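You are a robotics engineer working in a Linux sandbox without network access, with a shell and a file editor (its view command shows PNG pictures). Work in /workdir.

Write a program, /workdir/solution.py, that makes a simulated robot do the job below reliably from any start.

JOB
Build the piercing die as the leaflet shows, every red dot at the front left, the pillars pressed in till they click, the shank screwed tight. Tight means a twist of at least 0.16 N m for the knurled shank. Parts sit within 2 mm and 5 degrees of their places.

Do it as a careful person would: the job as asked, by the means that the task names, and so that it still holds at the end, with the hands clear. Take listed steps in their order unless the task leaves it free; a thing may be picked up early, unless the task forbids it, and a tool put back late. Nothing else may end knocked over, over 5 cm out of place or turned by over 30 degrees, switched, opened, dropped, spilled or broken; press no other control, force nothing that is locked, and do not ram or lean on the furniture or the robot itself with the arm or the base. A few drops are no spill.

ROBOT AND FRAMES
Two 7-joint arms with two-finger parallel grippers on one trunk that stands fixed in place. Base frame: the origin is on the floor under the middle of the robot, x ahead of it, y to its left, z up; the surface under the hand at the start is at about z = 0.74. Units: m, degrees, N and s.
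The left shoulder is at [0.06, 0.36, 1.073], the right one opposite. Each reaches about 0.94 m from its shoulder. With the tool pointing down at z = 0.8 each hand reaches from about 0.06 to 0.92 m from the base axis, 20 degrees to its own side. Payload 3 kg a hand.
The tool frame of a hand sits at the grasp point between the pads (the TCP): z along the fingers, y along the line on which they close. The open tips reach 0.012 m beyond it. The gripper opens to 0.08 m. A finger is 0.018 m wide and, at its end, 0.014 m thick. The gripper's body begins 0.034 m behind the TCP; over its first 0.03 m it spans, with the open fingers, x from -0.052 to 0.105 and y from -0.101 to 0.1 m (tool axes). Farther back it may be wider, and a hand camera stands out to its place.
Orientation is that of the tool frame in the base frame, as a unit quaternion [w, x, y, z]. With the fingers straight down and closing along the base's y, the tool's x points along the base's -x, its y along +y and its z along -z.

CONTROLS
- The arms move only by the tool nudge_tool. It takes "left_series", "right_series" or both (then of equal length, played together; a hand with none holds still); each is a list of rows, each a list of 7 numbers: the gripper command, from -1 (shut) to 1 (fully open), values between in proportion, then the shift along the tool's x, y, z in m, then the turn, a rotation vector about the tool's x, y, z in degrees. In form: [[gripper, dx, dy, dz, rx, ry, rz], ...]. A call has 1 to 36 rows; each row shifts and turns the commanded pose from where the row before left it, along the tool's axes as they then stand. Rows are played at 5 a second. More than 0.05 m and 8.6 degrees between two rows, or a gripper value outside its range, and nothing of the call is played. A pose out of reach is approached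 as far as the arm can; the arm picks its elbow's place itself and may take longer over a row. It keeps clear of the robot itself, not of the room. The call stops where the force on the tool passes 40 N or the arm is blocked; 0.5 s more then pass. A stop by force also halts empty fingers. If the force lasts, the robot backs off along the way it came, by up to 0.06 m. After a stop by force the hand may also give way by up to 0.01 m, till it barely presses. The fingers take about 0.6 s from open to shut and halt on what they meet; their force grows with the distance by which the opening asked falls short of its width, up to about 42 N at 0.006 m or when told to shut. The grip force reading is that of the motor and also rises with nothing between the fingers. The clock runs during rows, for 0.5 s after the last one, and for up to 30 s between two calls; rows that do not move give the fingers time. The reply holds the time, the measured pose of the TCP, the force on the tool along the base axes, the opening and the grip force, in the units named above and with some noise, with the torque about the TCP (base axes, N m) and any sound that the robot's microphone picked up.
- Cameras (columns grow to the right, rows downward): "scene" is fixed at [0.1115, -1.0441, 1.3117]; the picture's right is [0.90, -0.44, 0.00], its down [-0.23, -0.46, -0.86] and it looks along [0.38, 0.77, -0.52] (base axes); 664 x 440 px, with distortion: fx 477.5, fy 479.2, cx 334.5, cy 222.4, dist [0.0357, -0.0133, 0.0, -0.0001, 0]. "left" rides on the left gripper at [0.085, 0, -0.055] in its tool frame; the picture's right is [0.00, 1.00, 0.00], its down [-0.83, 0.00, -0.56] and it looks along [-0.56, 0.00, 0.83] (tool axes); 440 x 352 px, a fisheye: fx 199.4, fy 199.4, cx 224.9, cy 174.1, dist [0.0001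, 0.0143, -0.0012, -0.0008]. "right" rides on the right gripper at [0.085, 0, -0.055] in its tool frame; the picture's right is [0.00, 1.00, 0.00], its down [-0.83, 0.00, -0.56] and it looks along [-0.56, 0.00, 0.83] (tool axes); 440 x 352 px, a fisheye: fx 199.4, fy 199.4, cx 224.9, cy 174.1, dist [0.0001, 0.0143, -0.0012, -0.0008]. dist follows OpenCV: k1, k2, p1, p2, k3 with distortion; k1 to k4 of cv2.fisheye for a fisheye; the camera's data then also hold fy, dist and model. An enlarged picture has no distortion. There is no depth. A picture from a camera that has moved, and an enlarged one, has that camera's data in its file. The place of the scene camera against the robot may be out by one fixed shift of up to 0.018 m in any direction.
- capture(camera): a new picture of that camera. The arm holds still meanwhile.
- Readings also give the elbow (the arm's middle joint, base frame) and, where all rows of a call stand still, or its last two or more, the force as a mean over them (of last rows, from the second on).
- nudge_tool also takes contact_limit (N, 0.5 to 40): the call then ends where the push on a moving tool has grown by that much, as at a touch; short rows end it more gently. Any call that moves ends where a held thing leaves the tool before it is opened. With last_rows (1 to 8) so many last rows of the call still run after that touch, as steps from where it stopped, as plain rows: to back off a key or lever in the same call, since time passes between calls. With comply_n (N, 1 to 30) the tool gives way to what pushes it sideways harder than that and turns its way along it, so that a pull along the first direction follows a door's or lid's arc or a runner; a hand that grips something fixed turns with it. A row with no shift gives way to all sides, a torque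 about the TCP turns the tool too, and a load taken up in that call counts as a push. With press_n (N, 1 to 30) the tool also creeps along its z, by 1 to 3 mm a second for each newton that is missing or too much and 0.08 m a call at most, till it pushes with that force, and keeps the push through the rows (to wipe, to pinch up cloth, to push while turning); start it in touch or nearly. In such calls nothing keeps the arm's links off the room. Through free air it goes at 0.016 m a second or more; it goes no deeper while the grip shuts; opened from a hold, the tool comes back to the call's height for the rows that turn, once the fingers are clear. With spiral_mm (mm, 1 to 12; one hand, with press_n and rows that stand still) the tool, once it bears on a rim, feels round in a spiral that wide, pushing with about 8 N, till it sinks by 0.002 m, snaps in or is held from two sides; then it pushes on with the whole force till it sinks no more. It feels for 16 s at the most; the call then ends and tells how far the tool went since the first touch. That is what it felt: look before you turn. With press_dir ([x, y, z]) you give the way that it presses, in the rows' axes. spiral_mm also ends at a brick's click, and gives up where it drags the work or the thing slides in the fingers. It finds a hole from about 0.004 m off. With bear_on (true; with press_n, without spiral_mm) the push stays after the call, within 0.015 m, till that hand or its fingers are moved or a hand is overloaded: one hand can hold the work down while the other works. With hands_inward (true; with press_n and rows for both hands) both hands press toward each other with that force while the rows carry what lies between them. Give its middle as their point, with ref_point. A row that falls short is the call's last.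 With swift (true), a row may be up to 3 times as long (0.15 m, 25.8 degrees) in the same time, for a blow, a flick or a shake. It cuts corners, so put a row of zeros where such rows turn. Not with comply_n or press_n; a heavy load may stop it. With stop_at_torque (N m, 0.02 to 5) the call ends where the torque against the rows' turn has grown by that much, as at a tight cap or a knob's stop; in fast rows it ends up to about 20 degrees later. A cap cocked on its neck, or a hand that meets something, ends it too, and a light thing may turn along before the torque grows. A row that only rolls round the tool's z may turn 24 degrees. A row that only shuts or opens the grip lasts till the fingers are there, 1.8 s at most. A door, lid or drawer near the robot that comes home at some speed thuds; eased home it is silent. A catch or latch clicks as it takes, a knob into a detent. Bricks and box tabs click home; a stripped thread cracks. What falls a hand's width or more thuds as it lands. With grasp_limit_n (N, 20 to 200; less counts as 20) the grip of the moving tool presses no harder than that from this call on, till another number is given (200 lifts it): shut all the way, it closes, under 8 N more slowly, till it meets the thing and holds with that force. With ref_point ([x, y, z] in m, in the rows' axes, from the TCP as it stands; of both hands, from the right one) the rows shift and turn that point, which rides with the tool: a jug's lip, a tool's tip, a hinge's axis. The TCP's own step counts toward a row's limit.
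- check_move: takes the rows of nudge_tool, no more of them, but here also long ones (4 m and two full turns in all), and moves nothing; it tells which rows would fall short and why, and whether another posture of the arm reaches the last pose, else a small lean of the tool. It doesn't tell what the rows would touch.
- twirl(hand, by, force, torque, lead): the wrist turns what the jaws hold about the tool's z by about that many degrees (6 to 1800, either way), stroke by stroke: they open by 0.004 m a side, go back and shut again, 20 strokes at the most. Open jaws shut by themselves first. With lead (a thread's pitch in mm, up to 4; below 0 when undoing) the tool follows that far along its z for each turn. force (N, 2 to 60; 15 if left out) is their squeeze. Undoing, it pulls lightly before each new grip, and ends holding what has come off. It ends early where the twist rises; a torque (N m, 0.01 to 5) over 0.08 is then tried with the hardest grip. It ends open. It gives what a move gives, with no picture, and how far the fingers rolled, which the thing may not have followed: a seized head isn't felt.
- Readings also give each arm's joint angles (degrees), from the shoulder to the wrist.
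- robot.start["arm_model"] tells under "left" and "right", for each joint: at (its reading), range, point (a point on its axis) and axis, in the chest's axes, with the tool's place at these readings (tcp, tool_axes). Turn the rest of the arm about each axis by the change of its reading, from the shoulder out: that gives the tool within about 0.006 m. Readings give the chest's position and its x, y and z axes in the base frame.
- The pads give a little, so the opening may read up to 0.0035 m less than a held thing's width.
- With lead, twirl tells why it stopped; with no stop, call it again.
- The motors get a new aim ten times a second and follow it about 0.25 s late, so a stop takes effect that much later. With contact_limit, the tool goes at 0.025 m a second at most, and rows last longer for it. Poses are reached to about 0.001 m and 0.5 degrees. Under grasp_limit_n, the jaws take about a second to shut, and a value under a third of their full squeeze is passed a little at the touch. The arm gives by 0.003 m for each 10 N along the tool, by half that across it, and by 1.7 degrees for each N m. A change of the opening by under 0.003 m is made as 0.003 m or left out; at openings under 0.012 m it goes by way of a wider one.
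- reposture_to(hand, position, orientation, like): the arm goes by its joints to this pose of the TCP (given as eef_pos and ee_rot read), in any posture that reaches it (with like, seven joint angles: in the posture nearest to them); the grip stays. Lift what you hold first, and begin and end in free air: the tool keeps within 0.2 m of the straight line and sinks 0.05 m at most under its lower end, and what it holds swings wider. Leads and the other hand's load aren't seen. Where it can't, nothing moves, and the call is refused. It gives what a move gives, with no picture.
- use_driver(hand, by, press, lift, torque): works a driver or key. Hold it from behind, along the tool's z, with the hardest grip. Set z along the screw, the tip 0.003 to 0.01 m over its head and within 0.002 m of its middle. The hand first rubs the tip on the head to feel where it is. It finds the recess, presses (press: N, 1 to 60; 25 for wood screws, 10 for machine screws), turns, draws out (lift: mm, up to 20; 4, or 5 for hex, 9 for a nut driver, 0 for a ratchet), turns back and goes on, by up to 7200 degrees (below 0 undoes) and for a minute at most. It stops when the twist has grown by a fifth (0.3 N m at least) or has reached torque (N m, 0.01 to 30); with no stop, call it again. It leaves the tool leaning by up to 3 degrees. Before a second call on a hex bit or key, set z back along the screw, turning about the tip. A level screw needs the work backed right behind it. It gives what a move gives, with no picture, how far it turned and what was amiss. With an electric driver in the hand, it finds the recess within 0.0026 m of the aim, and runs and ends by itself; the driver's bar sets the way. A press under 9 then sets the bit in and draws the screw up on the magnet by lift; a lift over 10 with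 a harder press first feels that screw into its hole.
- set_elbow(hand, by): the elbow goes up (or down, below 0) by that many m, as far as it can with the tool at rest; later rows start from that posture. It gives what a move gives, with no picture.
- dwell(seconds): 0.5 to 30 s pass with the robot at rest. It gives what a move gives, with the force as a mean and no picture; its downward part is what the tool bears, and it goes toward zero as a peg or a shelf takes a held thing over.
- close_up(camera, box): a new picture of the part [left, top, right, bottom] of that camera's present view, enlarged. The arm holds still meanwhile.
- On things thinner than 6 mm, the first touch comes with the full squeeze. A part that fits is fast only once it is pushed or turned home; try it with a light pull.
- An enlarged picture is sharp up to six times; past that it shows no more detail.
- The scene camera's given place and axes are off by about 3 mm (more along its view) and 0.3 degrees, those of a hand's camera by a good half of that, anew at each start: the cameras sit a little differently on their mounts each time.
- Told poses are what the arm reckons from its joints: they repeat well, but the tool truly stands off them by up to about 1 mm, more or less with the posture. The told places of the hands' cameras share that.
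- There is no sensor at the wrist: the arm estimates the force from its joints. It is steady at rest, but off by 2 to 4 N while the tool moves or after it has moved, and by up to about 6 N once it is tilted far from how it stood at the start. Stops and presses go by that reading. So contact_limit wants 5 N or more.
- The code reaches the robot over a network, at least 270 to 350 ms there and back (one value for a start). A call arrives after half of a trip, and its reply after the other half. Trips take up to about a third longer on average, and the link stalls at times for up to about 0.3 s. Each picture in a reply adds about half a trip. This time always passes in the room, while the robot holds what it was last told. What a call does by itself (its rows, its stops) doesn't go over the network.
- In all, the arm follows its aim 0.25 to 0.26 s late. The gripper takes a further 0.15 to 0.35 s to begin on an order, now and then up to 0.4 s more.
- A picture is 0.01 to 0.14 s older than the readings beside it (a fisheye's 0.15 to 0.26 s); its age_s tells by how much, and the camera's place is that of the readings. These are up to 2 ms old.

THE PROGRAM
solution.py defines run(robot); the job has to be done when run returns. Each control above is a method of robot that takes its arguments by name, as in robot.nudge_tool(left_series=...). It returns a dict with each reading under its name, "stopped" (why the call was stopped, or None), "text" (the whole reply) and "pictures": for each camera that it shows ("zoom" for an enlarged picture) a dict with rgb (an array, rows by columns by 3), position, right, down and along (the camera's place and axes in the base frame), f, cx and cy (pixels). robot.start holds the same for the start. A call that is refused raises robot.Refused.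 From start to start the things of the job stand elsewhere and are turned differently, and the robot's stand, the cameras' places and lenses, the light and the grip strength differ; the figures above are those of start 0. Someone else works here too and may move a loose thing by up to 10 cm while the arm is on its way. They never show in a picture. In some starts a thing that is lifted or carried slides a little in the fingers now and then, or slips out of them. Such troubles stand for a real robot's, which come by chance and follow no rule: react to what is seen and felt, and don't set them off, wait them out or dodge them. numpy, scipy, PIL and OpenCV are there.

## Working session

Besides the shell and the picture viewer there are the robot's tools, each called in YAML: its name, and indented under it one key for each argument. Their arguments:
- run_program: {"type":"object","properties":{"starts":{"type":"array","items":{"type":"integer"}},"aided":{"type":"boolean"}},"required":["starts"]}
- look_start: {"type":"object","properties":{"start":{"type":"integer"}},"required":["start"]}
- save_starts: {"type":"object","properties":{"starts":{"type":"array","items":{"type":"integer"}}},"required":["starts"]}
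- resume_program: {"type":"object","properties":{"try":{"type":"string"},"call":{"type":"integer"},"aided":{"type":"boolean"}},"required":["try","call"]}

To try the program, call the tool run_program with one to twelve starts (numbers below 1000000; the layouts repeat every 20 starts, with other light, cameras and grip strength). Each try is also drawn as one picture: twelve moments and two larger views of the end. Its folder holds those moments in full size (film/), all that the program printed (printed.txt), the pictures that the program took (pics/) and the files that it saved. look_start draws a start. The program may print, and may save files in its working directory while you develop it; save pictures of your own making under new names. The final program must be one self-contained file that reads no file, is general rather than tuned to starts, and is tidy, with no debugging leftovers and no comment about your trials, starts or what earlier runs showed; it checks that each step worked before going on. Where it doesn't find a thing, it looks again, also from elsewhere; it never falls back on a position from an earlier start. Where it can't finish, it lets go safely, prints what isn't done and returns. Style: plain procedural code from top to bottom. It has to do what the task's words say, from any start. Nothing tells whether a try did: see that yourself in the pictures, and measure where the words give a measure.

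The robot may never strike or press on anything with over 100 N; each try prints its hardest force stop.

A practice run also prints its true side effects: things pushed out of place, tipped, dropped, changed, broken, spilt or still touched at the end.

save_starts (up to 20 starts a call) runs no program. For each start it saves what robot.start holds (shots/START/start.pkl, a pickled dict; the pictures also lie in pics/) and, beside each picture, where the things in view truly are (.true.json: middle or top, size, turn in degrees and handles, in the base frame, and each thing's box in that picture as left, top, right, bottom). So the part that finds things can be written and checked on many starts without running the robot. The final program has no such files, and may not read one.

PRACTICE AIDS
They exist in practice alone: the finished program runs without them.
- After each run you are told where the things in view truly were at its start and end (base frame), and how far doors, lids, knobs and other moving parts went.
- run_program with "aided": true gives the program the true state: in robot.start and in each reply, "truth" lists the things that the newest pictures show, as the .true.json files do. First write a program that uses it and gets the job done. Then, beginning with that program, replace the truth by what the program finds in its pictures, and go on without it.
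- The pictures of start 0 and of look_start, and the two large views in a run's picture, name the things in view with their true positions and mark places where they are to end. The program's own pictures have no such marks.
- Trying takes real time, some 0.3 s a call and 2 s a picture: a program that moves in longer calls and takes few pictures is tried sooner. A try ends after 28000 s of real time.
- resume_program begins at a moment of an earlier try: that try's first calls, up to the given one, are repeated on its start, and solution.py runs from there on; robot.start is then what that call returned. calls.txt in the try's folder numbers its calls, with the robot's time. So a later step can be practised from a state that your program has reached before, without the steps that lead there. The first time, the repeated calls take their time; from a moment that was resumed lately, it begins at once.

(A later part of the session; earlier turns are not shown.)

```bash
cd /workdir/dev; cat s6.py s7.py s7b.py
```

```text
# ---------------------------------------------------------------- keeping clear

def skin_of(solids, spacing):
    """Points spread over the solids' faces."""
    points = []
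    for x, y, low, high, a, b in solids:
        spans = ((x - a, x + a), (y - (b or a), y + (b or a)), (low, high))
        grid = np.stack(np.meshgrid(*[np.linspace(*span, int(np.ptp(span) / spacing) + 2) for span in spans]), -1)
        outer = np.ones(grid.shape[:3], bool)
        outer[1:-1, 1:-1, 1:-1] = False
        grid = grid[outer]
        if not b:
            away = grid[:, :2] - [x, y]
            grid[:, :2] = [x, y] + away * a / np.maximum(norm(away, axis=1, keepdims=True), a)
        points.append(grid)
    return np.vstack(points)


PARKS = {hand: tool_pose([0.36, 0.6 * side, 1.1]) for hand, side in SIDE.items()}
TALLEST_LOOSE = 60 * MM
BODY_SKIN = np.vstack([skin_of(hand_solids(0)[6:11], 11 * MM), skin_of(hand_solids(0)[11:], 25 * MM)])
FINGER_SKIN = skin_of(hand_solids(0)[[1, 3, 5]], 5 * MM)


def hand_skin(gap):
    finger = FINGER_SKIN + [0, gap / 2, 0]
    return np.vstack([finger, finger * [1, -1, 1], BODY_SKIN])


def clearance(points, skip=(), enough=30 * MM):
    """How far the points stay from all known things, each taken with the room under it."""
    nearest = enough
    for thing in THINGS:
        if thing["state"] == "held" or any(thing is other for other in skip):
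            continue
        upright = thing["pose"][2, 2] > 0.99
        reach = 1.2 * thing["radius"] + nearest + (0 if upright else thing["height"])
        near = points[(np.abs(points[:, :2] - thing["pose"][:2, 3]) < reach).all(1)]
        if len(near):
            solids = thing["solids"] - [0, 0, upright, 0, 0, 0]
            nearest = min(nearest, distance_to(solids, apply(inv(thing["pose"]), near)).min())
    return nearest


def room_for(hand, pose, floor=TABLE):
    """The clearance of the hand and of what it holds, a level floor included."""
    arm = ARM[hand]
    points = hand_skin(arm["gap"])
    if arm["held"]:
        points = np.vstack([points, apply(arm["grip"], skin_of(arm["held"]["solids"], 8 * MM))])
    points = apply(pose, points)
    return min(clearance(points), points[:, 2].min() - floor)


def polar(hand, pose):
    """A tool pose as distance and heading from the shoulder, height, lean and the wrist's turn."""
    away, angle = pose[:3, 3] - ARM[hand]["points"][0], heading(hand, pose)
    facing = turn("z", -angle) @ pose
    lean = np.cross(UP, -facing[:3, 2])
    lean *= np.arccos(np.clip(-facing[2, 2], -1, 1)) / max(norm(lean), 1e-9)
    middle = -45 * SIDE[hand]
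    spin = middle + wrap(yaw_of(twist(np.r_[0, 0, 0, -lean]) @ facing) - middle)
    return np.array([np.hypot(*away[:2]), angle, pose[2, 3], *lean[:2], spin])


def from_polar(hand, values):
    distance, angle, z, lean_x, lean_y, spin = values
    return (shift(*ARM[hand]["points"][0][:2], z) @ turn("z", angle) @ twist([distance, 0, 0, lean_x, lean_y, 0])
            @ tool_pose([0, 0, 0], spin))


def travel(hand, goal):
    """Go round the shoulder to the goal, over the things on the bench; with a load slowly and low."""
    start, loaded = ARM[hand]["aim"], bool(ARM[hand]["held"])
    first, last = polar(hand, start), polar(hand, goal)
    change = np.abs(last - first)
    count = int(max(np.hypot(change[0], np.radians(change[1]) * max(first[0], last[0])) / 0.018,
                    (change[1] + change[5] + np.degrees(np.hypot(*change[3:5]))) / 6)) + 1
    ways = first + np.linspace(0, 1, count + 1)[:, None] * (last - first)
    ways[:, 2] = min(first[2], last[2]) if loaded else ways[:, 2]
    wanted = np.clip(min(room_for(hand, start), room_for(hand, goal)) - 0.5 * MM, 8 * MM, 14 * MM)
    for values in ways[1:-1]:
        while values[2] < 1.25 and room_for(hand, from_polar(hand, values), TABLE + TALLEST_LOOSE * (not loaded)) < wanted:
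            values[2] += 0.008
    ways[[0, -1], 2] = first[2], last[2]
    ways[:, 2] = maximum_filter1d(ways[:, 2], 5)
    path = [from_polar(hand, values) for values in ways[::1 if loaded else 2]] + [from_polar(hand, ways[-1]), goal]
    path = [pose for before, pose in zip([start] + path, path) if np.abs(pose - before).max() > 1e-6] or [goal]
    stopped = move(hand, *path, step=0.02 if loaded else 0.045)
    if stopped == SHORT:
        move(hand, lifted(ARM[hand]["aim"], max(PARKS[hand][2, 3] - ARM[hand]["aim"][2, 3], 0)), step=0.02)
        if ARM[hand]["aim"][2, 3] > 0.98:
            reposture(hand, PARKS[hand])
    if stopped:
        raise Trouble(f"the {hand} hand was stopped on its way: {stopped}")


def is_askew(hand):
    """Whether the arm has drifted far from its usual posture."""
    usual = posture(hand, ARM[hand]["aim"])
    return usual is None or np.abs(joints_of(hand) - usual).max() > 30


def reposture(hand, pose):
    """Go by the joints to a pose high in free air, into the arm's usual posture there."""
    usual = posture(hand, pose)
    x, y, z, w = Rotation.from_matrix(pose[:3, :3]).as_quat().tolist()
    try:
        if usual is not None:
            take_in(hand, ROBOT.reposture_to(hand=hand, position=pose[:3, 3].tolist(), orientation=[w, x, y, z],
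                                             like=usual.round(1).tolist()), 1)
        print("  reposture", hand, usual is not None and usual.round(), joints_of(hand).round(), DEBUG_six(inv(pose) @ measured(hand)), READ["time"], READ["stopped"])  # DEBUG
    except ROBOT.Refused as refusal:
        print(f"The {hand} arm keeps its posture: {refusal}")


def park(hand):
    if np.abs(ARM[hand]["aim"] - PARKS[hand]).max() > 0.02:
        travel(hand, PARKS[hand])
        if is_askew(hand):
            reposture(hand, PARKS[hand])
# ---------------------------------------------------------------- looking round

def go_above(hand, x, y):
    """Bring the hand's camera high above a point of the bench, or as near to that as it gets."""
    pose = tool_pose([x + 0.07, y, 1.07], 0, 10)
    away = np.r_[pose[:2, 3] - ARM[hand]["points"][0][:2], 0]
    park(OTHER[hand])
    for step in (0, 2, -2, 4, -4, 6, -6, 8, -8, *range(-10, -60, -3)):
        goal = shift(*(step * 0.01 * away / norm(away))) @ pose
        if strain(hand, goal) < 0.8:
            travel(hand, goal)
            return


def nearer_hand(y):
    return "left" if y > 0 else "right"


def learn_bench_colour(pictures):
    for hand in {picture["hand"] for picture in pictures}:
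        pixels = [smooth(picture)[::8, ::8].reshape(-1, 3) for picture in pictures if picture["hand"] == hand]
        ARM[hand]["bench"] = np.median(np.vstack(pixels), 0)


def sweep(places):
    """Pictures of the bench before and behind each place, taken with the nearer hand."""
    pictures = []
    for x, y in sorted(places, key=lambda place: nearer_hand(place[1])):
        go_above(nearer_hand(y), x, y)
        pictures += [photo(nearer_hand(y), around([x + ahead, y, TABLE], 0.21)) for ahead in (-0.09, 0.13)]
    return pictures


def bench_places(stagger):
    x, y = known("lower shoe")[0]["pose"][:2, 3]
    return ([(x - 0.15, y + along + stagger) for along in np.arange(-0.5, 0.61, 0.2)]
            + [(x + 0.05, y + along - stagger) for along in np.arange(0.6, -0.61, -0.2)])


def calibrate(hand):
    """Find how the camera sits on the hand, by turning it round a hole of the lower shoe at two heights."""
    shoe = known("lower shoe")[0]
    hole = apply(shoe["pose"], [-76 * MM * SIDE[hand], 0, shoe["height"]])
    facing = shift(*hole) @ turn("z", heading(hand, shift(*hole)))
    spins = -45 * SIDE[hand] + np.array([-115, 0, 115])
    for lean in range(0, 41, 5):
        poses = [facing @ turn("y", -lean) @ tool_pose([0, 0, height], spin)
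                 for height, order in ((0.17, 1), (0.06 + lean * MM, -1)) for spin in spins[::order]]
        if max(strain(hand, pose) for pose in poses) < 0.7:
            break
    park(OTHER[hand])
    pictures = []
    for pose in poses:
        while room_for(hand, pose) < 15 * MM or apply(pose, hand_skin(ARM[hand]["gap"]))[:, 2].min() < TABLE + 0.07:
            pose = lifted(pose, 10 * MM)
        travel(hand, pose)
        pictures.append(photo(hand, around(hole, 0.05)))
    for reach in (5 * MM, 2 * MM, 1 * MM):
        score = fit([shoe], pictures, [4, 4, 0, 0, 0, 1], reach=reach, mount_play=[3, 3, 3, 0.25, 0.25, 0.25])
    ARM[hand].update(mount=inv(pictures[0]["told"]) @ pictures[0]["pose"], shoe=shoe["pose"])
    print(hand, "lean", lean, "score", round(score, 2), DEBUG_six(ARM[hand]["mount"]), DEBUG_six(shoe["pose"]))  # DEBUG
    return score


def survey():
    """Find everything on the bench and calibrate both hand cameras."""
    for hand in SIDE:
        move(hand, lifted(ARM[hand]["aim"], max(0.0, 1.08 - ARM[hand]["aim"][2, 3])))
    pictures = []
    for place in ((0.52, -0.2), (0.55, -0.4), (0.52, 0.05), (0.36, -0.1), (0.66, -0.2), (0.5, 0.3), (0.5, -0.65)):
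        if not known("lower shoe"):
            pictures += sweep([place])
            learn_bench_colour(pictures)
            take_stock(pictures, ["lower shoe"])
    if not known("lower shoe"):
        raise Trouble("the lower shoe is not to be found")
    known("lower shoe")[0]["state"] = "fixed"
    pictures += sweep(bench_places(0.0))
    learn_bench_colour(pictures)
    find_leaflet(pictures)
    take_stock(pictures, ["pillar"])
    for hand in SIDE:
        calibrate(hand)
    for picture in pictures:
        picture["pose"] = picture["told"] @ ARM[picture["hand"]]["mount"]
    THINGS[:] = known("lower shoe") + known("leaflet")
    take_stock(pictures)
    for stagger in (0.1, 0.05):
        if missing():
            pictures += sweep(bench_places(stagger))
            if not known("leaflet"):
                find_leaflet(pictures)
            take_stock(pictures)
    for rack in known("rack"):
        rack["state"] = "fixed"
    for kind in SHAPES:
        if kind not in ("rack", "leaflet"):
            LOST.extend(new_thing(kind, known("lower shoe")[0]["pose"]) for _ in range(1 + (kind in TWICE) - len(known(kind))))
    print("stock", missing(), [(t["kind"], t["pose"][:2, 3].round(3).tolist(), round(t["DEBUG_score"], 2)) for t in THINGS])  # DEBUG


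# ---------------------------------------------------------------- finding a thing that was moved or has fallen

def terrain(points, ball=0.0):
    """How high a ball's lowest point comes to rest at each point, on the bench or on what stands there."""
    heights = np.full(len(points), TABLE)
    for thing in THINGS:
        near = (np.abs(points[:, :2] - thing["pose"][:2, 3]) < 1.2 * thing["radius"] + ball).all(1)
        if thing["state"] != "held" and thing["pose"][2, 2] > 0.95 and near.any():
            own = apply(inv(thing["pose"]), np.c_[points[near, :2], np.full(near.sum(), thing["pose"][2, 3])])
            for x, y, _, high, a, b in thing["solids"]:
                gap = np.maximum(distance_to([(x, y, -1, 1, a, b)], own), 0)
                top = thing["pose"][2, 3] + high + np.sqrt(np.maximum(ball ** 2 - gap ** 2, 0)) - ball
                heights[near] = np.maximum(heights[near], np.where(gap <= ball, top, TABLE))
    return heights


def tinted(picture, colour):
    """Two masks: where the picture has this colour, and where no known thing could account for that."""
    red, _, blue = np.moveaxis(hues(picture), 2, 0)
    low, high = TINTS[colour]
    telling = blank(picture)
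    for thing in THINGS:
        alike = TINTS[thing.get("colour", colour)] == TINTS[colour]
        for solid in thing["solids"] + np.array([0, 0, 0, 1, 1.5, 0]) * MM:
            if alike:
                paint_out(picture, telling, apply(thing["pose"], skin_of([solid], max(solid[4:].max() / 3, 5 * MM))))
        if not alike and thing.get("colour") == "blue":
            corners = corners_of(thing)[:8]
            for wall in ((0, 1, 2, 3), (4, 5, 6, 7), (0, 1, 4, 5), (2, 3, 6, 7)):
                middle = corners[list(wall)].mean(0)
                facing = (picture["pose"][:3, 3] - middle) @ (middle - middle_of(thing)) > 0
                rim = corners[list(wall if facing else wall[1::2])]
                paint_out(picture, telling, np.vstack([around(corner, 2 * MM) for corner in rim]))
        for x, y, radius in thing.get("holes", []):
            paint_out(picture, telling, apply(thing["pose"], ring(radius + 1, thing["height"] / MM, x, y)[:, :3]))
    mask = np.float32((blue - red > low) & (blue - red < high)) * telling
    mask = cv2.morphologyEx(cv2.morphologyEx(mask, cv2.MORPH_OPEN, np.ones((3, 3))), cv2.MORPH_CLOSE, np.ones((5, 5)))
    return mask, telling


def resting_place(picture, pixel, height):
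    """Where a point that shows at this pixel would be, if it is this high over what lies under it."""
    ray = np.vstack([onto_plane(picture, pixel, TABLE + height + z * MM) for z in range(140, -1, -2)])
    return ray[np.argmax(ray[:, 2] < terrain(ray) + height + MM)]


def stray_places(thing, pictures):
    """The places where a patch of about the round thing's colour and size shows, each with its doubtfulness."""
    places = []
    for picture in pictures:
        mask = tinted(picture, thing["colour"])[0]
        _, _, stats, middles = cv2.connectedComponentsWithStats(np.uint8(mask))
        for (left, top, width, height, area), pixel in zip(stats[1:], middles[1:]):
            scale = picture["f"] / apply(inv(picture["pose"]), onto_plane(picture, pixel, TABLE))[0, 2]
            share = area / (scale ** 2 * thing["width"] * thing["height"])
            inside = min(left, top) > 0 and left + width < mask.shape[1] and top + height < mask.shape[0]
            if inside and 0.1 < share < 3 and max(width, height) < 1.5 * scale * (thing["height"] + thing["width"]):
                places.append((0.15 * abs(np.log(share / 0.9)), resting_place(picture, pixel, thing["radius"])))
    for plate in THINGS:
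        if "dot" in plate and TINTS[plate["colour"]] == TINTS[thing["colour"]]:
            places += [(0.4, apply(plate["pose"], [x * (plate["radius"] - 0.03), 0, plate["height"] + thing["radius"]]))
                       for x in np.linspace(-1, 1, int(plate["radius"] / 0.02))]
    return places


def stray_dots(thing, pictures):
    """The places of the red dots that belong to no known plate."""
    places = []
    for picture in pictures:
        dots = [project(picture, apply(other["pose"], other["dot"])) for other in THINGS if "dot" in other]
        places += [(0, resting_place(picture, pixel, thing["height"])) for pixel in red_dots(picture)
                   if all(norm(pixel - dot) > 6 for dot in dots)]
    return places


def overlap(thing, pictures, masks):
    """How well the round thing's outline agrees with the patch of its colour: 0 to 1, a half if that tells nothing."""
    shares = []
    for picture, (mask, telling) in zip(pictures, masks):
        outside = blank(picture)
        for solid in thing["solids"]:
            paint_out(picture, outside, apply(thing["pose"], skin_of([solid], 4 * MM)))
        inside, patch = 1 - outside, mask * (cv2.erode(outside, np.ones((25, 25))) == 0)
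        untold = (inside * (1 - telling)).sum()
        shares.append(((patch * inside).sum() + 0.5 * untold) / (np.maximum(patch, inside).sum() + 1))
    return float(np.mean(shares))


def at_rest(thing, poses, yaw):
    """These poses of a part that lies toward yaw, raised and tilted so that they rest on what is under them."""
    reach = max(thing["height"] / 2 - 0.7 * thing["radius"], MM)
    along = np.array([np.cos(np.radians(yaw)), np.sin(np.radians(yaw)), 0])
    steps = np.linspace(0.05, 1, int(reach / 0.008) + 2) * reach
    middles = poses[:, :3, 3] + poses[:, :3, 2] * thing["height"] / 2
    back, front = (terrain((middles[:, None] + side * steps[:, None] * along).reshape(-1, 3), thing["radius"] - 2.5 * MM)
                   .reshape(len(poses), -1) - TABLE for side in (-1, 1))
    slopes = ((front[:, None] - back[..., None]) / (steps + steps[:, None])).reshape(len(poses), -1)
    rises = np.repeat(back, len(steps), 1) + slopes * np.repeat(steps, len(steps))
    best = np.arange(len(poses)), rises.argmax(1)
    tilts = Rotation.from_rotvec(np.arctan(slopes[best])[:, None] * np.cross(along, UP)).as_matrix()
    rested = poses.copy()
    rested[:, :3, :3] = tilts @ poses[:, :3, :3]
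    rested[:, :3, 3] = middles + rises[best][:, None] * UP - rested[:, :3, 2] * thing["height"] / 2
    return rested


def upright_guesses(thing, pictures, place):
    """The likeliest poses of a round thing that stands near a place, or has sunk into a hole there."""
    reach, step = 18 * MM + thing["height"] / 2, 1.2 * MM + thing["height"] / 100
    upright = grid_poses(standing(*place[:2]), reach, step)
    upright[:, 2, 3] = terrain(upright[:, :3, 3])
    holes = [apply(other["pose"], [x * MM, y * MM, other["height"]]) for other in THINGS
             for x, y, radius in other.get("bores", []) if radius * MM > thing["solids"][0, 4]]
    sunk = [shift(*hole[:2], z) for hole in holes if norm((hole - place)[:2]) < reach
            for z in np.arange(TABLE, hole[2], 2 * MM)]
    found = []
    for poses in (upright, np.array(sunk).reshape(-1, 4, 4)):
        for other in THINGS:
            if other["round"]:
                poses = poses[norm(poses[:, :2, 3] - middle_of(other)[:2], axis=1) > other["radius"]]
        if len(poses):
            best_pose(thing, pictures, poses, step, ())
            found.append(thing["pose"])
    return found


def lying_guesses(thing, pictures, place):
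    """The likeliest poses of a round thing that lies near a place."""
    reach, step = 18 * MM + thing["height"] / 4, 1.2 * MM + thing["height"] / 100
    rated = []
    for yaw in np.arange(0, 360 if len(thing["solids"]) > 1 else 180, np.degrees(3 * step / (thing["height"] + 0.01))):
        poses = at_rest(thing, grid_poses(lying(thing["kind"], *place[:2], yaw), reach, step), yaw)
        rated.append((best_pose(thing, pictures, poses, step, ()), thing["pose"]))
    return [pose for _, pose in sorted(rated, key=lambda entry: -entry[0])[:5]]


def slid_guesses(thing, pictures):
    """A lying thing's pose, and the likeliest ones along the same line with its top at either end."""
    found, reach = [thing["pose"]], thing["height"] / 2.5
    for pose in (found[0], flipped(thing, found[0])):
        best_pose(thing, pictures, np.array([pose @ shift(z=z) for z in np.arange(-reach, reach, 0.4 * MM)]), 0.7 * MM)
        found.append(thing["pose"])
    return found


def flat_guesses(thing, pictures, place):
    """The likeliest poses of a plate whose dot is near a place, level on the bench or propped on something."""
    picture, found = pictures[0], []
    pixel = min(red_dots(picture) + [np.array([-999, -999])], key=lambda pixel: norm(pixel - project(picture, place)))
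    for heights, pitches, rolls in (((0, 24, 136), (0,), (0,)), (range(0, 49, 8), (-16, -8, 0, 8, 16), (-24, -12, 0, 12, 24))):
        rated = []
        for height in heights:
            dot = onto_plane(picture, pixel, TABLE + thing["height"] + height * MM)[0]
            for lean in [turn("y", pitch) @ turn("x", roll) @ shift(*-thing["dot"]) for pitch in pitches for roll in rolls]:
                poses = np.array([shift(*dot) @ turn("z", yaw) for yaw in np.arange(0, 360, 1.2)]) @ lean
                rated.append((best_pose(thing, pictures, poses, 2.5 * MM), thing["pose"]))
        found += [pose for _, pose in sorted(rated, key=lambda entry: -entry[0])[:3]]
    return found


def flipped(thing, pose):
    return pose @ shift(z=thing["height"]) @ turn("x", 180)


def settle(thing):
    """Take a thing that is all but level, on the bench or on something, to be just so."""
    middle, axis = middle_of(thing), thing["pose"][:3, 2]
    floor = terrain(middle[None])[0]
    if is_lying(thing):
        rest = lying(thing["kind"], *middle[:2], np.degrees(np.arctan2(axis[1], axis[0])), floor)
    else:
        rest = standing(*middle[:2], yaw_of(thing["pose"]), floor)
    miss = apply(rest, [0, 0, thing["height"] / 2])[2] - middle[2]
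    slant = norm(rest[:3, 2] - axis) * max(thing["height"] / 2, thing["radius"])
    if -3.5 * MM < miss < (10 if is_lying(thing) else 3.5) * MM and slant < 2.5 * MM:
        thing["pose"] = rest


def rate_poses(thing, pictures, poses, play):
    """Fit the thing from each of the poses and leave it at the best. Returns how good that is."""
    masks, rated = thing["round"] and [tinted(picture, thing["colour"]) for picture in pictures], []
    for pose in poses:
        thing["pose"] = pose
        for near in (2.5 * MM, 1.2 * MM):
            score = fit([thing], pictures, play, pivot=shift(*middle_of(thing)), reach=near)
        cover = overlap(thing, pictures, masks) if masks else 0.5
        cover = cover if is_lying(thing) or thing["colour"] != "steel" else min(2 * cover, 0.6)
        rated.append((score * (0.5 + cover) + max(cover - 0.6, 0), thing["pose"]))
        print("   guess", round(score, 2), round(cover, 2), (middle_of(thing) * 1000).round(1), thing["pose"][:3, 2].round(2))  # DEBUG
    score, thing["pose"] = max(rated, key=lambda entry: entry[0])
    return score


def pose_near(thing, pictures, place):
    """Give the thing its likeliest pose near a place. Returns how good that is."""
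    play = [2, 2, 2, 3, 3, 3]
    if thing["round"]:
        rate_poses(thing, pictures, lying_guesses(thing, pictures, place), play)
        poses = slid_guesses(thing, pictures) + upright_guesses(thing, pictures, place)
    else:
        poses = flat_guesses(thing, pictures, place)
    score = rate_poses(thing, pictures, poses, play)
    settle(thing)
    return score


def inspect(thing, place, former=None):
    """Look closely at a place from three sides. Returns how surely the thing is there, and gives it the pose."""
    hand, pictures = nearer_hand(place[1]), []
    reach = thing["height"] / 2 + 0.04 if thing["round"] else thing["radius"] * 2
    for ahead, aside in ((0.02, -0.08), (-0.11, 0), (0.02, 0.08)):
        go_above(hand, place[0] + ahead, place[1] + aside)
        pictures.append(photo(hand, around(place, reach)))
    if former is not None:
        score = rate_poses(thing, pictures, [former], [2, 2, 0, 0, 0, 0])
    else:
        score = pose_near(thing, pictures, place)
    DEBUG_mark("inspect " + thing["kind"], thing); DEBUG_LOG[-1]["place"] = place  # DEBUG
    print("  inspect", (place * 1000).round(), round(score, 2), READ["time"])  # DEBUG
    return score


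def search(thing):
    """Find a lost thing again: where it stood, then round where it was last seen, then on the whole bench."""
    last, best = middle_of(thing), (0.0, None)
    if thing["kind"] in IN_RACK and "stood" in thing:
        best = inspect(thing, apply(thing["stood"], [0, 0, thing["height"] / 2]), thing["stood"]), thing["pose"]
    rounds = [last[:2]], around(last, 0.13)[:, :2], bench_places(0.0), bench_places(0.1)
    for places, enough, limit in zip(rounds, (0.48, 0.48, 0.42, 0.38), (0.4, 0.6, 1.5, 1.5)):
        if best[0] > enough:
            break
        tried = []
        strays = (stray_places if thing["round"] else stray_dots)(thing, sweep(places))
        for doubt, place in sorted(((doubt + norm(place - last), place) for doubt, place in strays), key=lambda entry: entry[0]):
            if best[0] < 0.48 and doubt < limit and len(tried) < 7 and is_at_hand(place) \
                    and all(norm(place - old) > 0.02 for old in tried):
                tried.append(place)
                best = max(best, (inspect(thing, place), thing["pose"]), key=lambda entry: entry[0])
    if best[0] > 0.34:
        thing["pose"] = best[1]
        regain(thing)
    else:
        thing.update(pose=shift(*last), sought=True)
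    print("  search", thing["kind"], round(best[0], 2), DEBUG_six(thing["pose"]))  # DEBUG
```

```bash
cd /workdir/dev; cat s8.py; sed -n 1,200p s8b.py
```

```text
# ---------------------------------------------------------------- choosing a grip

# For each part: how far down from its top the fingers may take it, and how far above its seat they may let go.
HOLDS = {"dowel": ((16, 10), 8), "button": ((18, 10), 12), "pillar": ((30,), 0), "collar": ((20, 12), 65),
         "spring": ((22, 14), 40), "punch": ((18, 10), 16), "shank": ((28,), 0), "block": ((14, 8, 4), 2),
         "plate": ((9, 7), 2), "shoe": ((22, 14), 2)}


def tips_beyond(thing, pitch):
    """How far the fingers reach down beyond the grasp point at this pitch: their corners, or on a round part's axis."""
    c, s = np.cos(np.radians(pitch)), abs(np.sin(np.radians(pitch)))
    return (min(12 / c, 8 / (s + 1e-9)) if thing["round"] and not is_lying(thing) else 12 * c + 9 * s) * MM


def side_grips(thing):
    """Grips on a lying part. The cheap ones, across its foot, leave its top free for the other hand."""
    found = []
    foot = min(thing["height"] / 2, thing["height"] - 24 * MM)
    radius = next(solid[4] for solid in thing["solids"] if solid[3] > foot)
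    for rank, beyond in enumerate((min(radius - 1.8 * MM, 11 * MM), min(radius - 3.2 * MM, 7 * MM))):
        for pitch in (0, 10, -10, 20, -20, 30, -30, 40, -40):
            reach = shift(z=beyond - tips_beyond(thing, pitch)) @ turn("y", pitch)
            ways = [(0 if pitch >= 0 else 6, foot, 0, 2 * radius, 0)]
            ways += [(6, thing["height"] / 2, yaw, 2 * radius, 0) for yaw in (0, 180)]
            if thing["height"] > 0.06:
                ways += [(4 + yaw / 45 + 50 * abs(x), foot + x, yaw, 2 * radius, 0)
                         for x in (-0.04, -0.02, 0.02, 0.04) for yaw in (0, 180)]
            else:
                ways += [(8, thing["height"] / 2, yaw, thing["height"], x) for yaw in (90, -90) for x in (0, 6 * MM, -6 * MM)]
            for cost, along, yaw, width, x in ways:
                pose = shift(z=along) @ turn("y", 90) @ turn("z", yaw) @ shift(x) @ reach
                found.append((cost + 2 * rank + (abs(pitch) / 15) ** 1.5 + 100 * abs(x), pose, width))
    return found


def top_grips(thing):
    found = []
    heavy = 50.0 if thing["round"] else {"shoe": 3.0, "block": 1.0}.get(last_word(thing), 0.5)
    offsets = (0, -5, 5) if thing["round"] else (0, -11, 11, -22, 22, -33, 33)
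    for rank, depth in enumerate(depth for depth in HOLDS[last_word(thing)][0] if depth * MM < thing["height"]):
        for pitch in (0, 8, -8, 16, -16, 24, -24, 32, -32, 40, -40):
            z = thing["height"] - depth * MM + tips_beyond(thing, pitch)
            cost = 3 * rank + (abs(pitch) / 12) ** 1.5 + 0.1 * (pitch < 0) + 8 * (thing["kind"] == "shank" and pitch != 0)
            found += [(cost + heavy * (offset / 14) ** 2, tool_pose([offset * MM, 0, z], yaw, pitch), thing["width"])
                      for offset in offsets for yaw in ((0,) if thing["round"] else (0, 180))]
    return found


def grips_on(thing):
    return sorted((side_grips if is_lying(thing) else top_grips)(thing), key=lambda entry: entry[0])


def spins_of(thing, pose):
    """The poses in which the thing is the same as in this one."""
    if not thing["round"]:
        return [pose]
    if abs(pose[2, 2]) > 0.5:
        return [pose @ turn("z", yaw) for yaw in range(0, 360, 15)]
    ends = [pose, flipped(thing, pose)] if last_word(thing) in EITHER_END_UP else [pose]
    return [end @ turn("z", np.degrees(np.arctan2(-end[2, 1], -end[2, 0]))) for end in ends]


def reach_cost(hand, pose, rise):
    worst = strain(hand, pose)
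    worst = max([worst] + [strain(hand, lifted(pose, share * rise)) for share in (0.5, 1) if worst < 0.97])
    return 3 * worst ** 2 if worst < 0.97 else np.inf


def tight_cost(room, least):
    return np.inf if room < least else 4 * (1 - min(room / (14 * MM), 1)) ** 2


def cheapest(hand, options, rise, limit):
    """Of options (cost, tool pose, ...), the cheapest once the arm's reach is counted in."""
    best = (limit,)
    for cost, pose, *rest in sorted(options, key=lambda entry: entry[0]):
        if cost < best[0]:
            cost += reach_cost(hand, pose, rise)
            best = min(best, (cost, pose, *rest), key=lambda entry: entry[0])
    return best if len(best) > 1 else None


def ways_to_take(hand, thing, grip, width):
    options = []
    for frame in spins_of(thing, thing["pose"]):
        pose = frame @ grip
        for spare, cost in ((9 * MM, 0), (5.5 * MM, 1), (3 * MM, 3)):
            points = apply(pose, hand_skin(width + 2 * spare))
            if points[:, 2].min() > TABLE + 0.5 * MM and clearance(points, [t for t in THINGS if t is not thing]) > 2.5 * MM:
                cost += tight_cost(clearance(points, [thing]), 1.5 * MM) + 0.002 * abs(polar(hand, pose)[5])
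                options.append((cost, pose, width + 2 * spare))
    return options


def ways_to_seat(hand, thing, grip, width, seat, slack=0.0):
    options = []
    off_axis = tilt_of(grip @ turn("y", 180)) > 3 or norm(grip[:2, 3]) > 3 * MM
    if thing["kind"] == "shank" and seat[2, 3] > TABLE + 0.1 and off_axis:
        return options
    for frame in spins_of(thing, seat):
        points = apply(frame @ grip, hand_skin(width + 8 * MM))
        for fall in (*range(0, 20, 2), *range(20, 70, 4)):
            if fall > HOLDS[last_word(thing)][1] * (seat[2, 3] > TABLE + 4 * MM and seat[2, 2] > 0.9):
                break
            if clearance(points + fall * MM * UP, [thing]) > 1.5 * MM - slack and points[:, 2].min() > TABLE + 0.5 * MM - slack:
                room = clearance(points + (fall + 12) * MM * UP, [thing])
                cost = tight_cost(room, 5 * MM - slack) + 0.2 * np.sqrt(fall) + 0.002 * abs(polar(hand, frame @ grip)[5])
                options.append((cost, frame @ grip, fall * MM))
                break
    return options


def plan_for(thing, seats, rise):
    """The best way to take the thing so that it can be put at one of the seats, or None; a lying part needs no seat."""
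    best = {"cost": 30.0}
    for cost, grip, width in grips_on(thing):
        for hand in SIDE:
            own = cost + (hand == "left")
            taking = own < best["cost"] and cheapest(hand, ways_to_take(hand, thing, grip, width), 0.09, best["cost"] - own)
            if not taking:
                continue
            seating = (0, grip, 0) if is_lying(thing) else cheapest(
                hand, [way for seat in seats for way in ways_to_seat(hand, thing, grip, width, seat)],
                rise, best["cost"] - own - taking[0])
            if seating:
                best = {"cost": own + taking[0] + seating[0], "hand": hand, "thing": thing, "grip": grip,
                        "width": width, "take": taking[1], "gap": taking[2]}
    return best if "hand" in best else None


def way_from_grip(hand, seats, rise):
    """For the held part the best of these seats, turned as suits the hand, and its fall from there; or None."""
    arm = ARM[hand]
    ways = [way for seat in seats
            for way in ways_to_seat(hand, arm["held"], inv(arm["grip"]), arm["width"], seat, slack=1.2 * MM)]
    best = cheapest(hand, ways, rise, 99)
    return best and (best[1] @ arm["grip"], best[2])


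def ways_to_drag(thing):
    """The shifts along which a hemmed-in thing can slide to where the fingers get round it, shortest first."""
    start, skin = thing["pose"], apply(thing["pose"], skin_of(thing["solids"], 6 * MM))
    along = start[:3, 2 if is_lying(thing) else 0] * [1, 1, 0]
    least = min(clearance(skin, [thing]), 2 * MM) - 1.5 * MM
    for length in (0.03, 0.06, 0.09, 0.13):
        for angle in (0, 180) if is_lying(thing) else (90, -90, 0, 180, 45, -45, 135, -135):
            way = apply(turn("z", angle), along / norm(along) * length)
            if is_at_hand(middle_of(thing) + 2 * way) and all(clearance(skin + share * way, [thing]) > least
                                                              for share in np.linspace(0.1, 1, 10)):
                thing["pose"] = shift(*way) @ start
                freed = any(ways_to_take("right", thing, grip, width) for cost, grip, width in grips_on(thing) if cost < 6.5)
                thing["pose"] = start
                if freed:
                    yield way


def plan_drag(thing):
    """The hand, its pose with the shut finger tips on the thing, and the shift that pulls the thing clear; or None."""
    top = np.r_[middle_of(thing)[:2], middle_of(thing)[2] + (thing["radius"] if is_lying(thing) else thing["height"] / 2)]
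    top[2] += thing["solids"][:, 3].max() - thing["height"]
    for way in ways_to_drag(thing):
        for hand in (nearer_hand(top[1]), OTHER[nearer_hand(top[1])]):
            options = []
            for pitch in (0, 12, -12, 24, -24, 36, -36):
                for yaw in range(0, 360, 30):
                    pose = tool_pose(top, yaw, pitch) @ shift(9 * MM * np.sign(pitch), 0, -12 * MM)
                    room = min(clearance(apply(pose, hand_skin(0)) + share * way, [thing]) for share in (0, 0.5, 1))
                    if room > 1.5 * MM:
                        options.append((tight_cost(room, 0) + abs(pitch) / 6 + reach_cost(hand, shift(*way) @ pose, 0), pose))
            best = cheapest(hand, options, 0.05, 99)
            if best:
                return hand, best[1], way
    return None


def plan_meeting(hand):
    """Poses for the hand that holds a part crosswise and for the other one to take it by its top, or None."""
    arm, other = ARM[hand], OTHER[hand]
    thing, skin = arm["held"], hand_skin(arm["held"]["width"] + 14 * MM)
    grips = []
    for depth in (26, 20, 16, 13, 11, 9, 7):
        if depth <= HOLDS[last_word(thing)][0][0] and len(grips) < 6:
            poses = [arm["grip"] @ tool_pose([0, 0, thing["height"] + (12 - depth) * MM], yaw) for yaw in range(0, 360, 20)]
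            grips = [pose for pose in poses if distance_to(hand_solids(arm["width"]), apply(pose, skin)).min() > 2.5 * MM]
    x = known("lower shoe")[0]["pose"][0, 3]
    for z in np.arange(0.82, 1.05, 0.02):
        options = []
        for place in [(x - back, y, z) for back in (0.1, 0.14) for y in (0, -0.07, 0.07)]:
            for pose in [tool_pose(place, -SIDE[hand] * yaw, pitch) for yaw in (90, 70) for pitch in (-45, -55)]:
                if room_for(hand, pose) > 15 * MM and strain(hand, pose) < 0.5:
                    for grip in grips:
                        ends = [pose @ grip, pose @ grip @ shift(z=-0.06)]
                        points = np.vstack([apply(end, skin) for end in ends])
                        if min(clearance(points), points[:, 2].min() - TABLE) > 15 * MM:
                            options.append((0.002 * abs(polar(other, ends[0])[5] + 45 * SIDE[other]), ends[0], pose))
        best = cheapest(other, options, 0.04, 0.9)
        if best:
            return best[2], best[1]
    return None


# ---------------------------------------------------------------- taking

def snapshot(hand, thing, margin=6 * MM):
    return photo(hand, np.vstack([around(corner, margin) for corner in corners_of(thing)]))


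def check_size(thing, pictures):
    """Make sure that a button or punch is not its like of another size. If it is, the two change names."""
    kind, pose = thing["kind"], thing["pose"]
    likes = [other for other in THINGS + LOST if other["state"] == "loose" and last_word(other) == last_word(thing)]
    scores = []
    for name in [other["kind"] for other in likes]:
        thing.update(SHAPES[name], kind=name, pose=pose)
        score = fit([thing], pictures, [2, 2, 2 * is_lying(thing), 0, 0, 0], pivot=shift(*middle_of(thing)), reach=1.5 * MM)
        scores.append(score * (1.5 if name == kind else 1))
    thing.update(SHAPES[kind], kind=kind, pose=pose)
    print("  size", np.round(scores, 2))  # DEBUG
    other = likes[np.argmax(scores)]
    if other is not thing and max(scores) > 0.3:
        thing.update(SHAPES[other["kind"]], kind=other["kind"])
        other.update(SHAPES[kind], kind=kind)
        raise Trouble(f"the {kind} was mistaken for the {thing['kind']}")


def locate(thing, pictures, reach):
    """Fit a thing to the pictures, looking this far round. Raises if the last one does not show it there."""
    before = thing["pose"]
    best_pose(thing, pictures[-1:], grid_poses(before, reach, reach / 10), reach / 8)
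    if thing["kind"].startswith(SIZES):
        check_size(thing, pictures)
    play = [2, 2, 0.6, 0, 0, 0 if thing["round"] else 2] if is_level(thing) else [2, 2, 1, 1.5, 1.5, 2]
    fit([thing], pictures, play, pivot=shift(*middle_of(thing)), reach=1.0 * MM if is_level(thing) else 2 * MM)
    score = fit([thing], pictures[-1:], [0.1, 0.1, 0, 0, 0, 0])
    print("  look", round(score, 2), DEBUG_six(inv(before) @ thing["pose"]))  # DEBUG
    DEBUG_mark("look " + thing["kind"], thing)  # DEBUG
    if score < 0.22:
        thing["pose"] = before
        lose(thing)
        raise Trouble(f"the {thing['kind']} is not where it was")


def check_neighbours(hand, thing):
    """Make sure that the loose things round this one still stand where they did."""
    others = [other for other in THINGS if other["state"] == "loose" and other is not thing
              and norm(other["pose"][:3, 3] - thing["pose"][:3, 3]) < 0.1 + other["radius"]]
    if others:
        picture = photo(hand, np.vstack([corners_of(other) for other in others + [thing]]))
        for other in others:
            if len(edges_in(picture, other)) > 0.6 * len(other["edges"]):
                before = other["pose"]
                score = fit([other], [picture], [2, 2, 0, 0, 0, 1], pivot=shift(*middle_of(other)), reach=3 * MM)
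                print("  neighbour", other["kind"], round(score, 2), DEBUG_six(inv(before) @ other["pose"])[:2])  # DEBUG
                DEBUG_mark("neighbours", *others)  # DEBUG
                other["pose"] = before
                if score < 0.15:
                    lose(other)
                    raise Trouble(f"the {other['kind']} has been moved")


def close_on(hand, thing, grip, width):
    """Shut the fingers on a thing that is to lie in them like this. Returns whether it is there."""
    set_gap(hand, 0.0)
    if abs(READ[hand + "_width"] - width + 1.0 * MM) > 3.5 * MM:
        return False
    ARM[hand].update(held=thing, grip=grip, width=READ[hand + "_width"], sight=None, misses=0)
    thing["state"] = "held"
    return True


def take(plan):
    """Grip the thing as planned and lift it."""
    hand, thing = plan["hand"], plan["thing"]
    arm = ARM[hand]
    print("take", thing["kind"], DEBUG_plan(plan))  # DEBUG
    park(OTHER[hand])
    if is_askew(hand):
        park(hand)
    thing["pose"] = plan["take"] @ inv(plan["grip"])
    tips = apply(plan["take"], hand_skin(0.04)[:2 * len(FINGER_SKIN)])[:, 2].min()
    depth = corners_of(thing)[:, 2].max() - tips
    arm["gap"] = min(plan["gap"], 0.08)
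    travel(hand, lifted(plan["take"], depth + 0.06))
    pictures = [snapshot(hand, thing, 14 * MM)]
    locate(thing, pictures, 8 * MM)
    check_neighbours(hand, thing)
    if move(hand, lifted(thing["pose"] @ plan["grip"], depth + 8 * MM), step=0.015, contact_limit=12):
        raise Trouble(f"the hand met something above the {thing['kind']}")
    pictures.append(snapshot(hand, thing))
    locate(thing, pictures, 3 * MM)
    goal = thing["pose"] @ plan["grip"]
    if move(hand, goal, step=0.005, contact_limit=9) and measured(hand)[2, 3] > goal[2, 3] + 3 * MM:
        lose(thing)
        raise Trouble(f"the fingers met something beside the {thing['kind']}")
    grip, miss = inv(plan["grip"]), apply(inv(goal), measured(hand)[:3, 3])
    thing["stood"] = thing["pose"]
    if not close_on(hand, thing, shift(-miss[0], 0, -miss[2]) @ grip, plan["width"]):
        lose(thing)
        raise Trouble(f"the fingers did not close on the {thing['kind']}")
    check_hold(hand)
    rise = next((rise for rise in np.arange(0.016, 0.06, 0.004) if room_for(hand, lifted(arm["aim"], rise)) > 12 * MM), 0.06)
    move(hand, lifted(arm["aim"], rise), step=0.01)


def drag(thing, hand, pose, way):
    """Pull the thing along the bench under the shut finger tips."""
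    arm, before = ARM[hand], middle_of(thing)
    print("drag", thing["kind"], hand, DEBUG_six(pose), way, READ["time"])  # DEBUG
    park(OTHER[hand])
    set_gap(hand, 0.0)
    travel(hand, lifted(pose, 0.05))
    locate(thing, [snapshot(hand, thing, 14 * MM)], 8 * MM)
    pose = shift(*(middle_of(thing) - before)) @ pose
    move(hand, lifted(pose, 10 * MM), step=0.01, contact_limit=9)
    move(hand, lifted(pose, -6 * MM), step=0.002, contact_limit=7)
    press = {"press_n": 8 if thing["round"] else 20, "press_dir": (-pose[2, :3]).tolist()}
    move(hand, arm["aim"], rest=6, **press)
    move(hand, shift(*way) @ arm["aim"], step=0.004, contact_limit=25, **press)
    move(hand, lifted(arm["aim"], 0.05), step=0.01)
    thing["pose"] = shift(*way) @ thing["pose"]
    thing.pop("stood", None)
    lose(thing)


def check_hold(hand):
    """See how the thing sits between the fingers."""
    arm = ARM[hand]
    thing, before = arm["held"], arm["grip"]
    thing["pose"] = measured(hand) @ before
    picture = snapshot(hand, thing, 10 * MM)
    tool = picture["tool"]
    thing["pose"] = tool @ before
    score = fit([thing], [picture], [0.7, 0.7, 0.7, 0.3, 0.5, 0.3], pivot=tool, reach=1.2 * MM)
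    if arm["sight"] and score < 0.8 * arm["sight"]:
        steady, kept = score, thing["pose"]
        poses = [tool @ shift(x, 0, z) @ turn("y", pitch) @ before for pitch in np.arange(-21, 21.1, 1.5)
                 for x in np.arange(-4, 4.1) * MM for z in np.arange(-4, 20.1) * MM]
        best_pose(thing, [picture], np.array(poses), 0.8 * MM)
        score = fit([thing], [picture], [2, 0.5, 2, 0.3, 3, 0.3], pivot=tool, reach=1.2 * MM)
        print("  slid?", round(steady, 2), round(score, 2), DEBUG_six(inv(tool) @ thing["pose"] @ inv(before)))  # DEBUG
        if score < 1.15 * steady:
            score, thing["pose"] = steady, kept
    arm["grip"] = inv(tool) @ thing["pose"]
    arm["sight"] = arm["sight"] or score
    print("  hold", round(score, 2), DEBUG_six(arm["grip"] @ inv(before)), READ[hand + "_width"])  # DEBUG
    DEBUG_mark("hold", thing)  # DEBUG


def let_go(hand):
    arm = ARM[hand]
    arm["held"] = None
    set_gap(hand, arm["width"] + 9 * MM)


def hand_over(hand):
    """Pass a part that is held crosswise to the other hand, which takes it by its top. Returns whether it could."""
    arm, other = ARM[hand], OTHER[hand]
    thing, meeting = arm["held"], plan_meeting(hand)
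    if not meeting:
        return False
    print("hand over", hand, DEBUG_six(meeting[0]), DEBUG_six(inv(arm["grip"]) @ inv(meeting[0]) @ meeting[1]), READ["time"])  # DEBUG
    DEBUG_state("meet")  # DEBUG
    grip = inv(meeting[1]) @ meeting[0] @ arm["grip"]
    travel(hand, meeting[0])
    check_hold(hand)
    goal = thing["pose"] @ inv(grip)
    ARM[other]["gap"] = thing["width"] + 14 * MM
    reposture(other, lifted(goal @ shift(z=-0.06), 1.0 - goal[2, 3]))
    travel(other, goal @ shift(z=-0.06))
    stopped = move(other, goal, step=0.006, contact_limit=8)
    if stopped or not close_on(other, thing, grip, thing["width"]):
        set_gap(other, thing["width"] + 14 * MM)
        move(other, goal @ shift(z=-0.06), step=0.01)
        park(other)
        return False
    let_go(hand)
    move(hand, arm["aim"] @ shift(z=-0.06), step=0.01)
    park(hand)
    check_hold(other)
    return True


# ---------------------------------------------------------------- seating

def seat_of(step):
    return known("lower shoe")[0]["pose"] @ shift(*np.array(step[1:4]) * MM)


def move_die(pose):
    """Take the lower shoe, with all that is on it, to be at this pose."""
    shoe = known("lower shoe")[0]
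    change = pose @ inv(shoe["pose"])
    for thing in [shoe] + [thing for thing in THINGS if thing["state"] == "fitted"]:
        thing["pose"] = change @ thing["pose"]


def sight_die(hand, pictures):
    """Fit the die, as far as it is built, to this hand's pictures."""
    shoe = known("lower shoe")[0]
    move_die(ARM[hand]["shoe"])
    guides = [thing for thing in THINGS if thing["state"] == "fitted" and (thing["kind"] == "pillar" or not thing["round"])]
```

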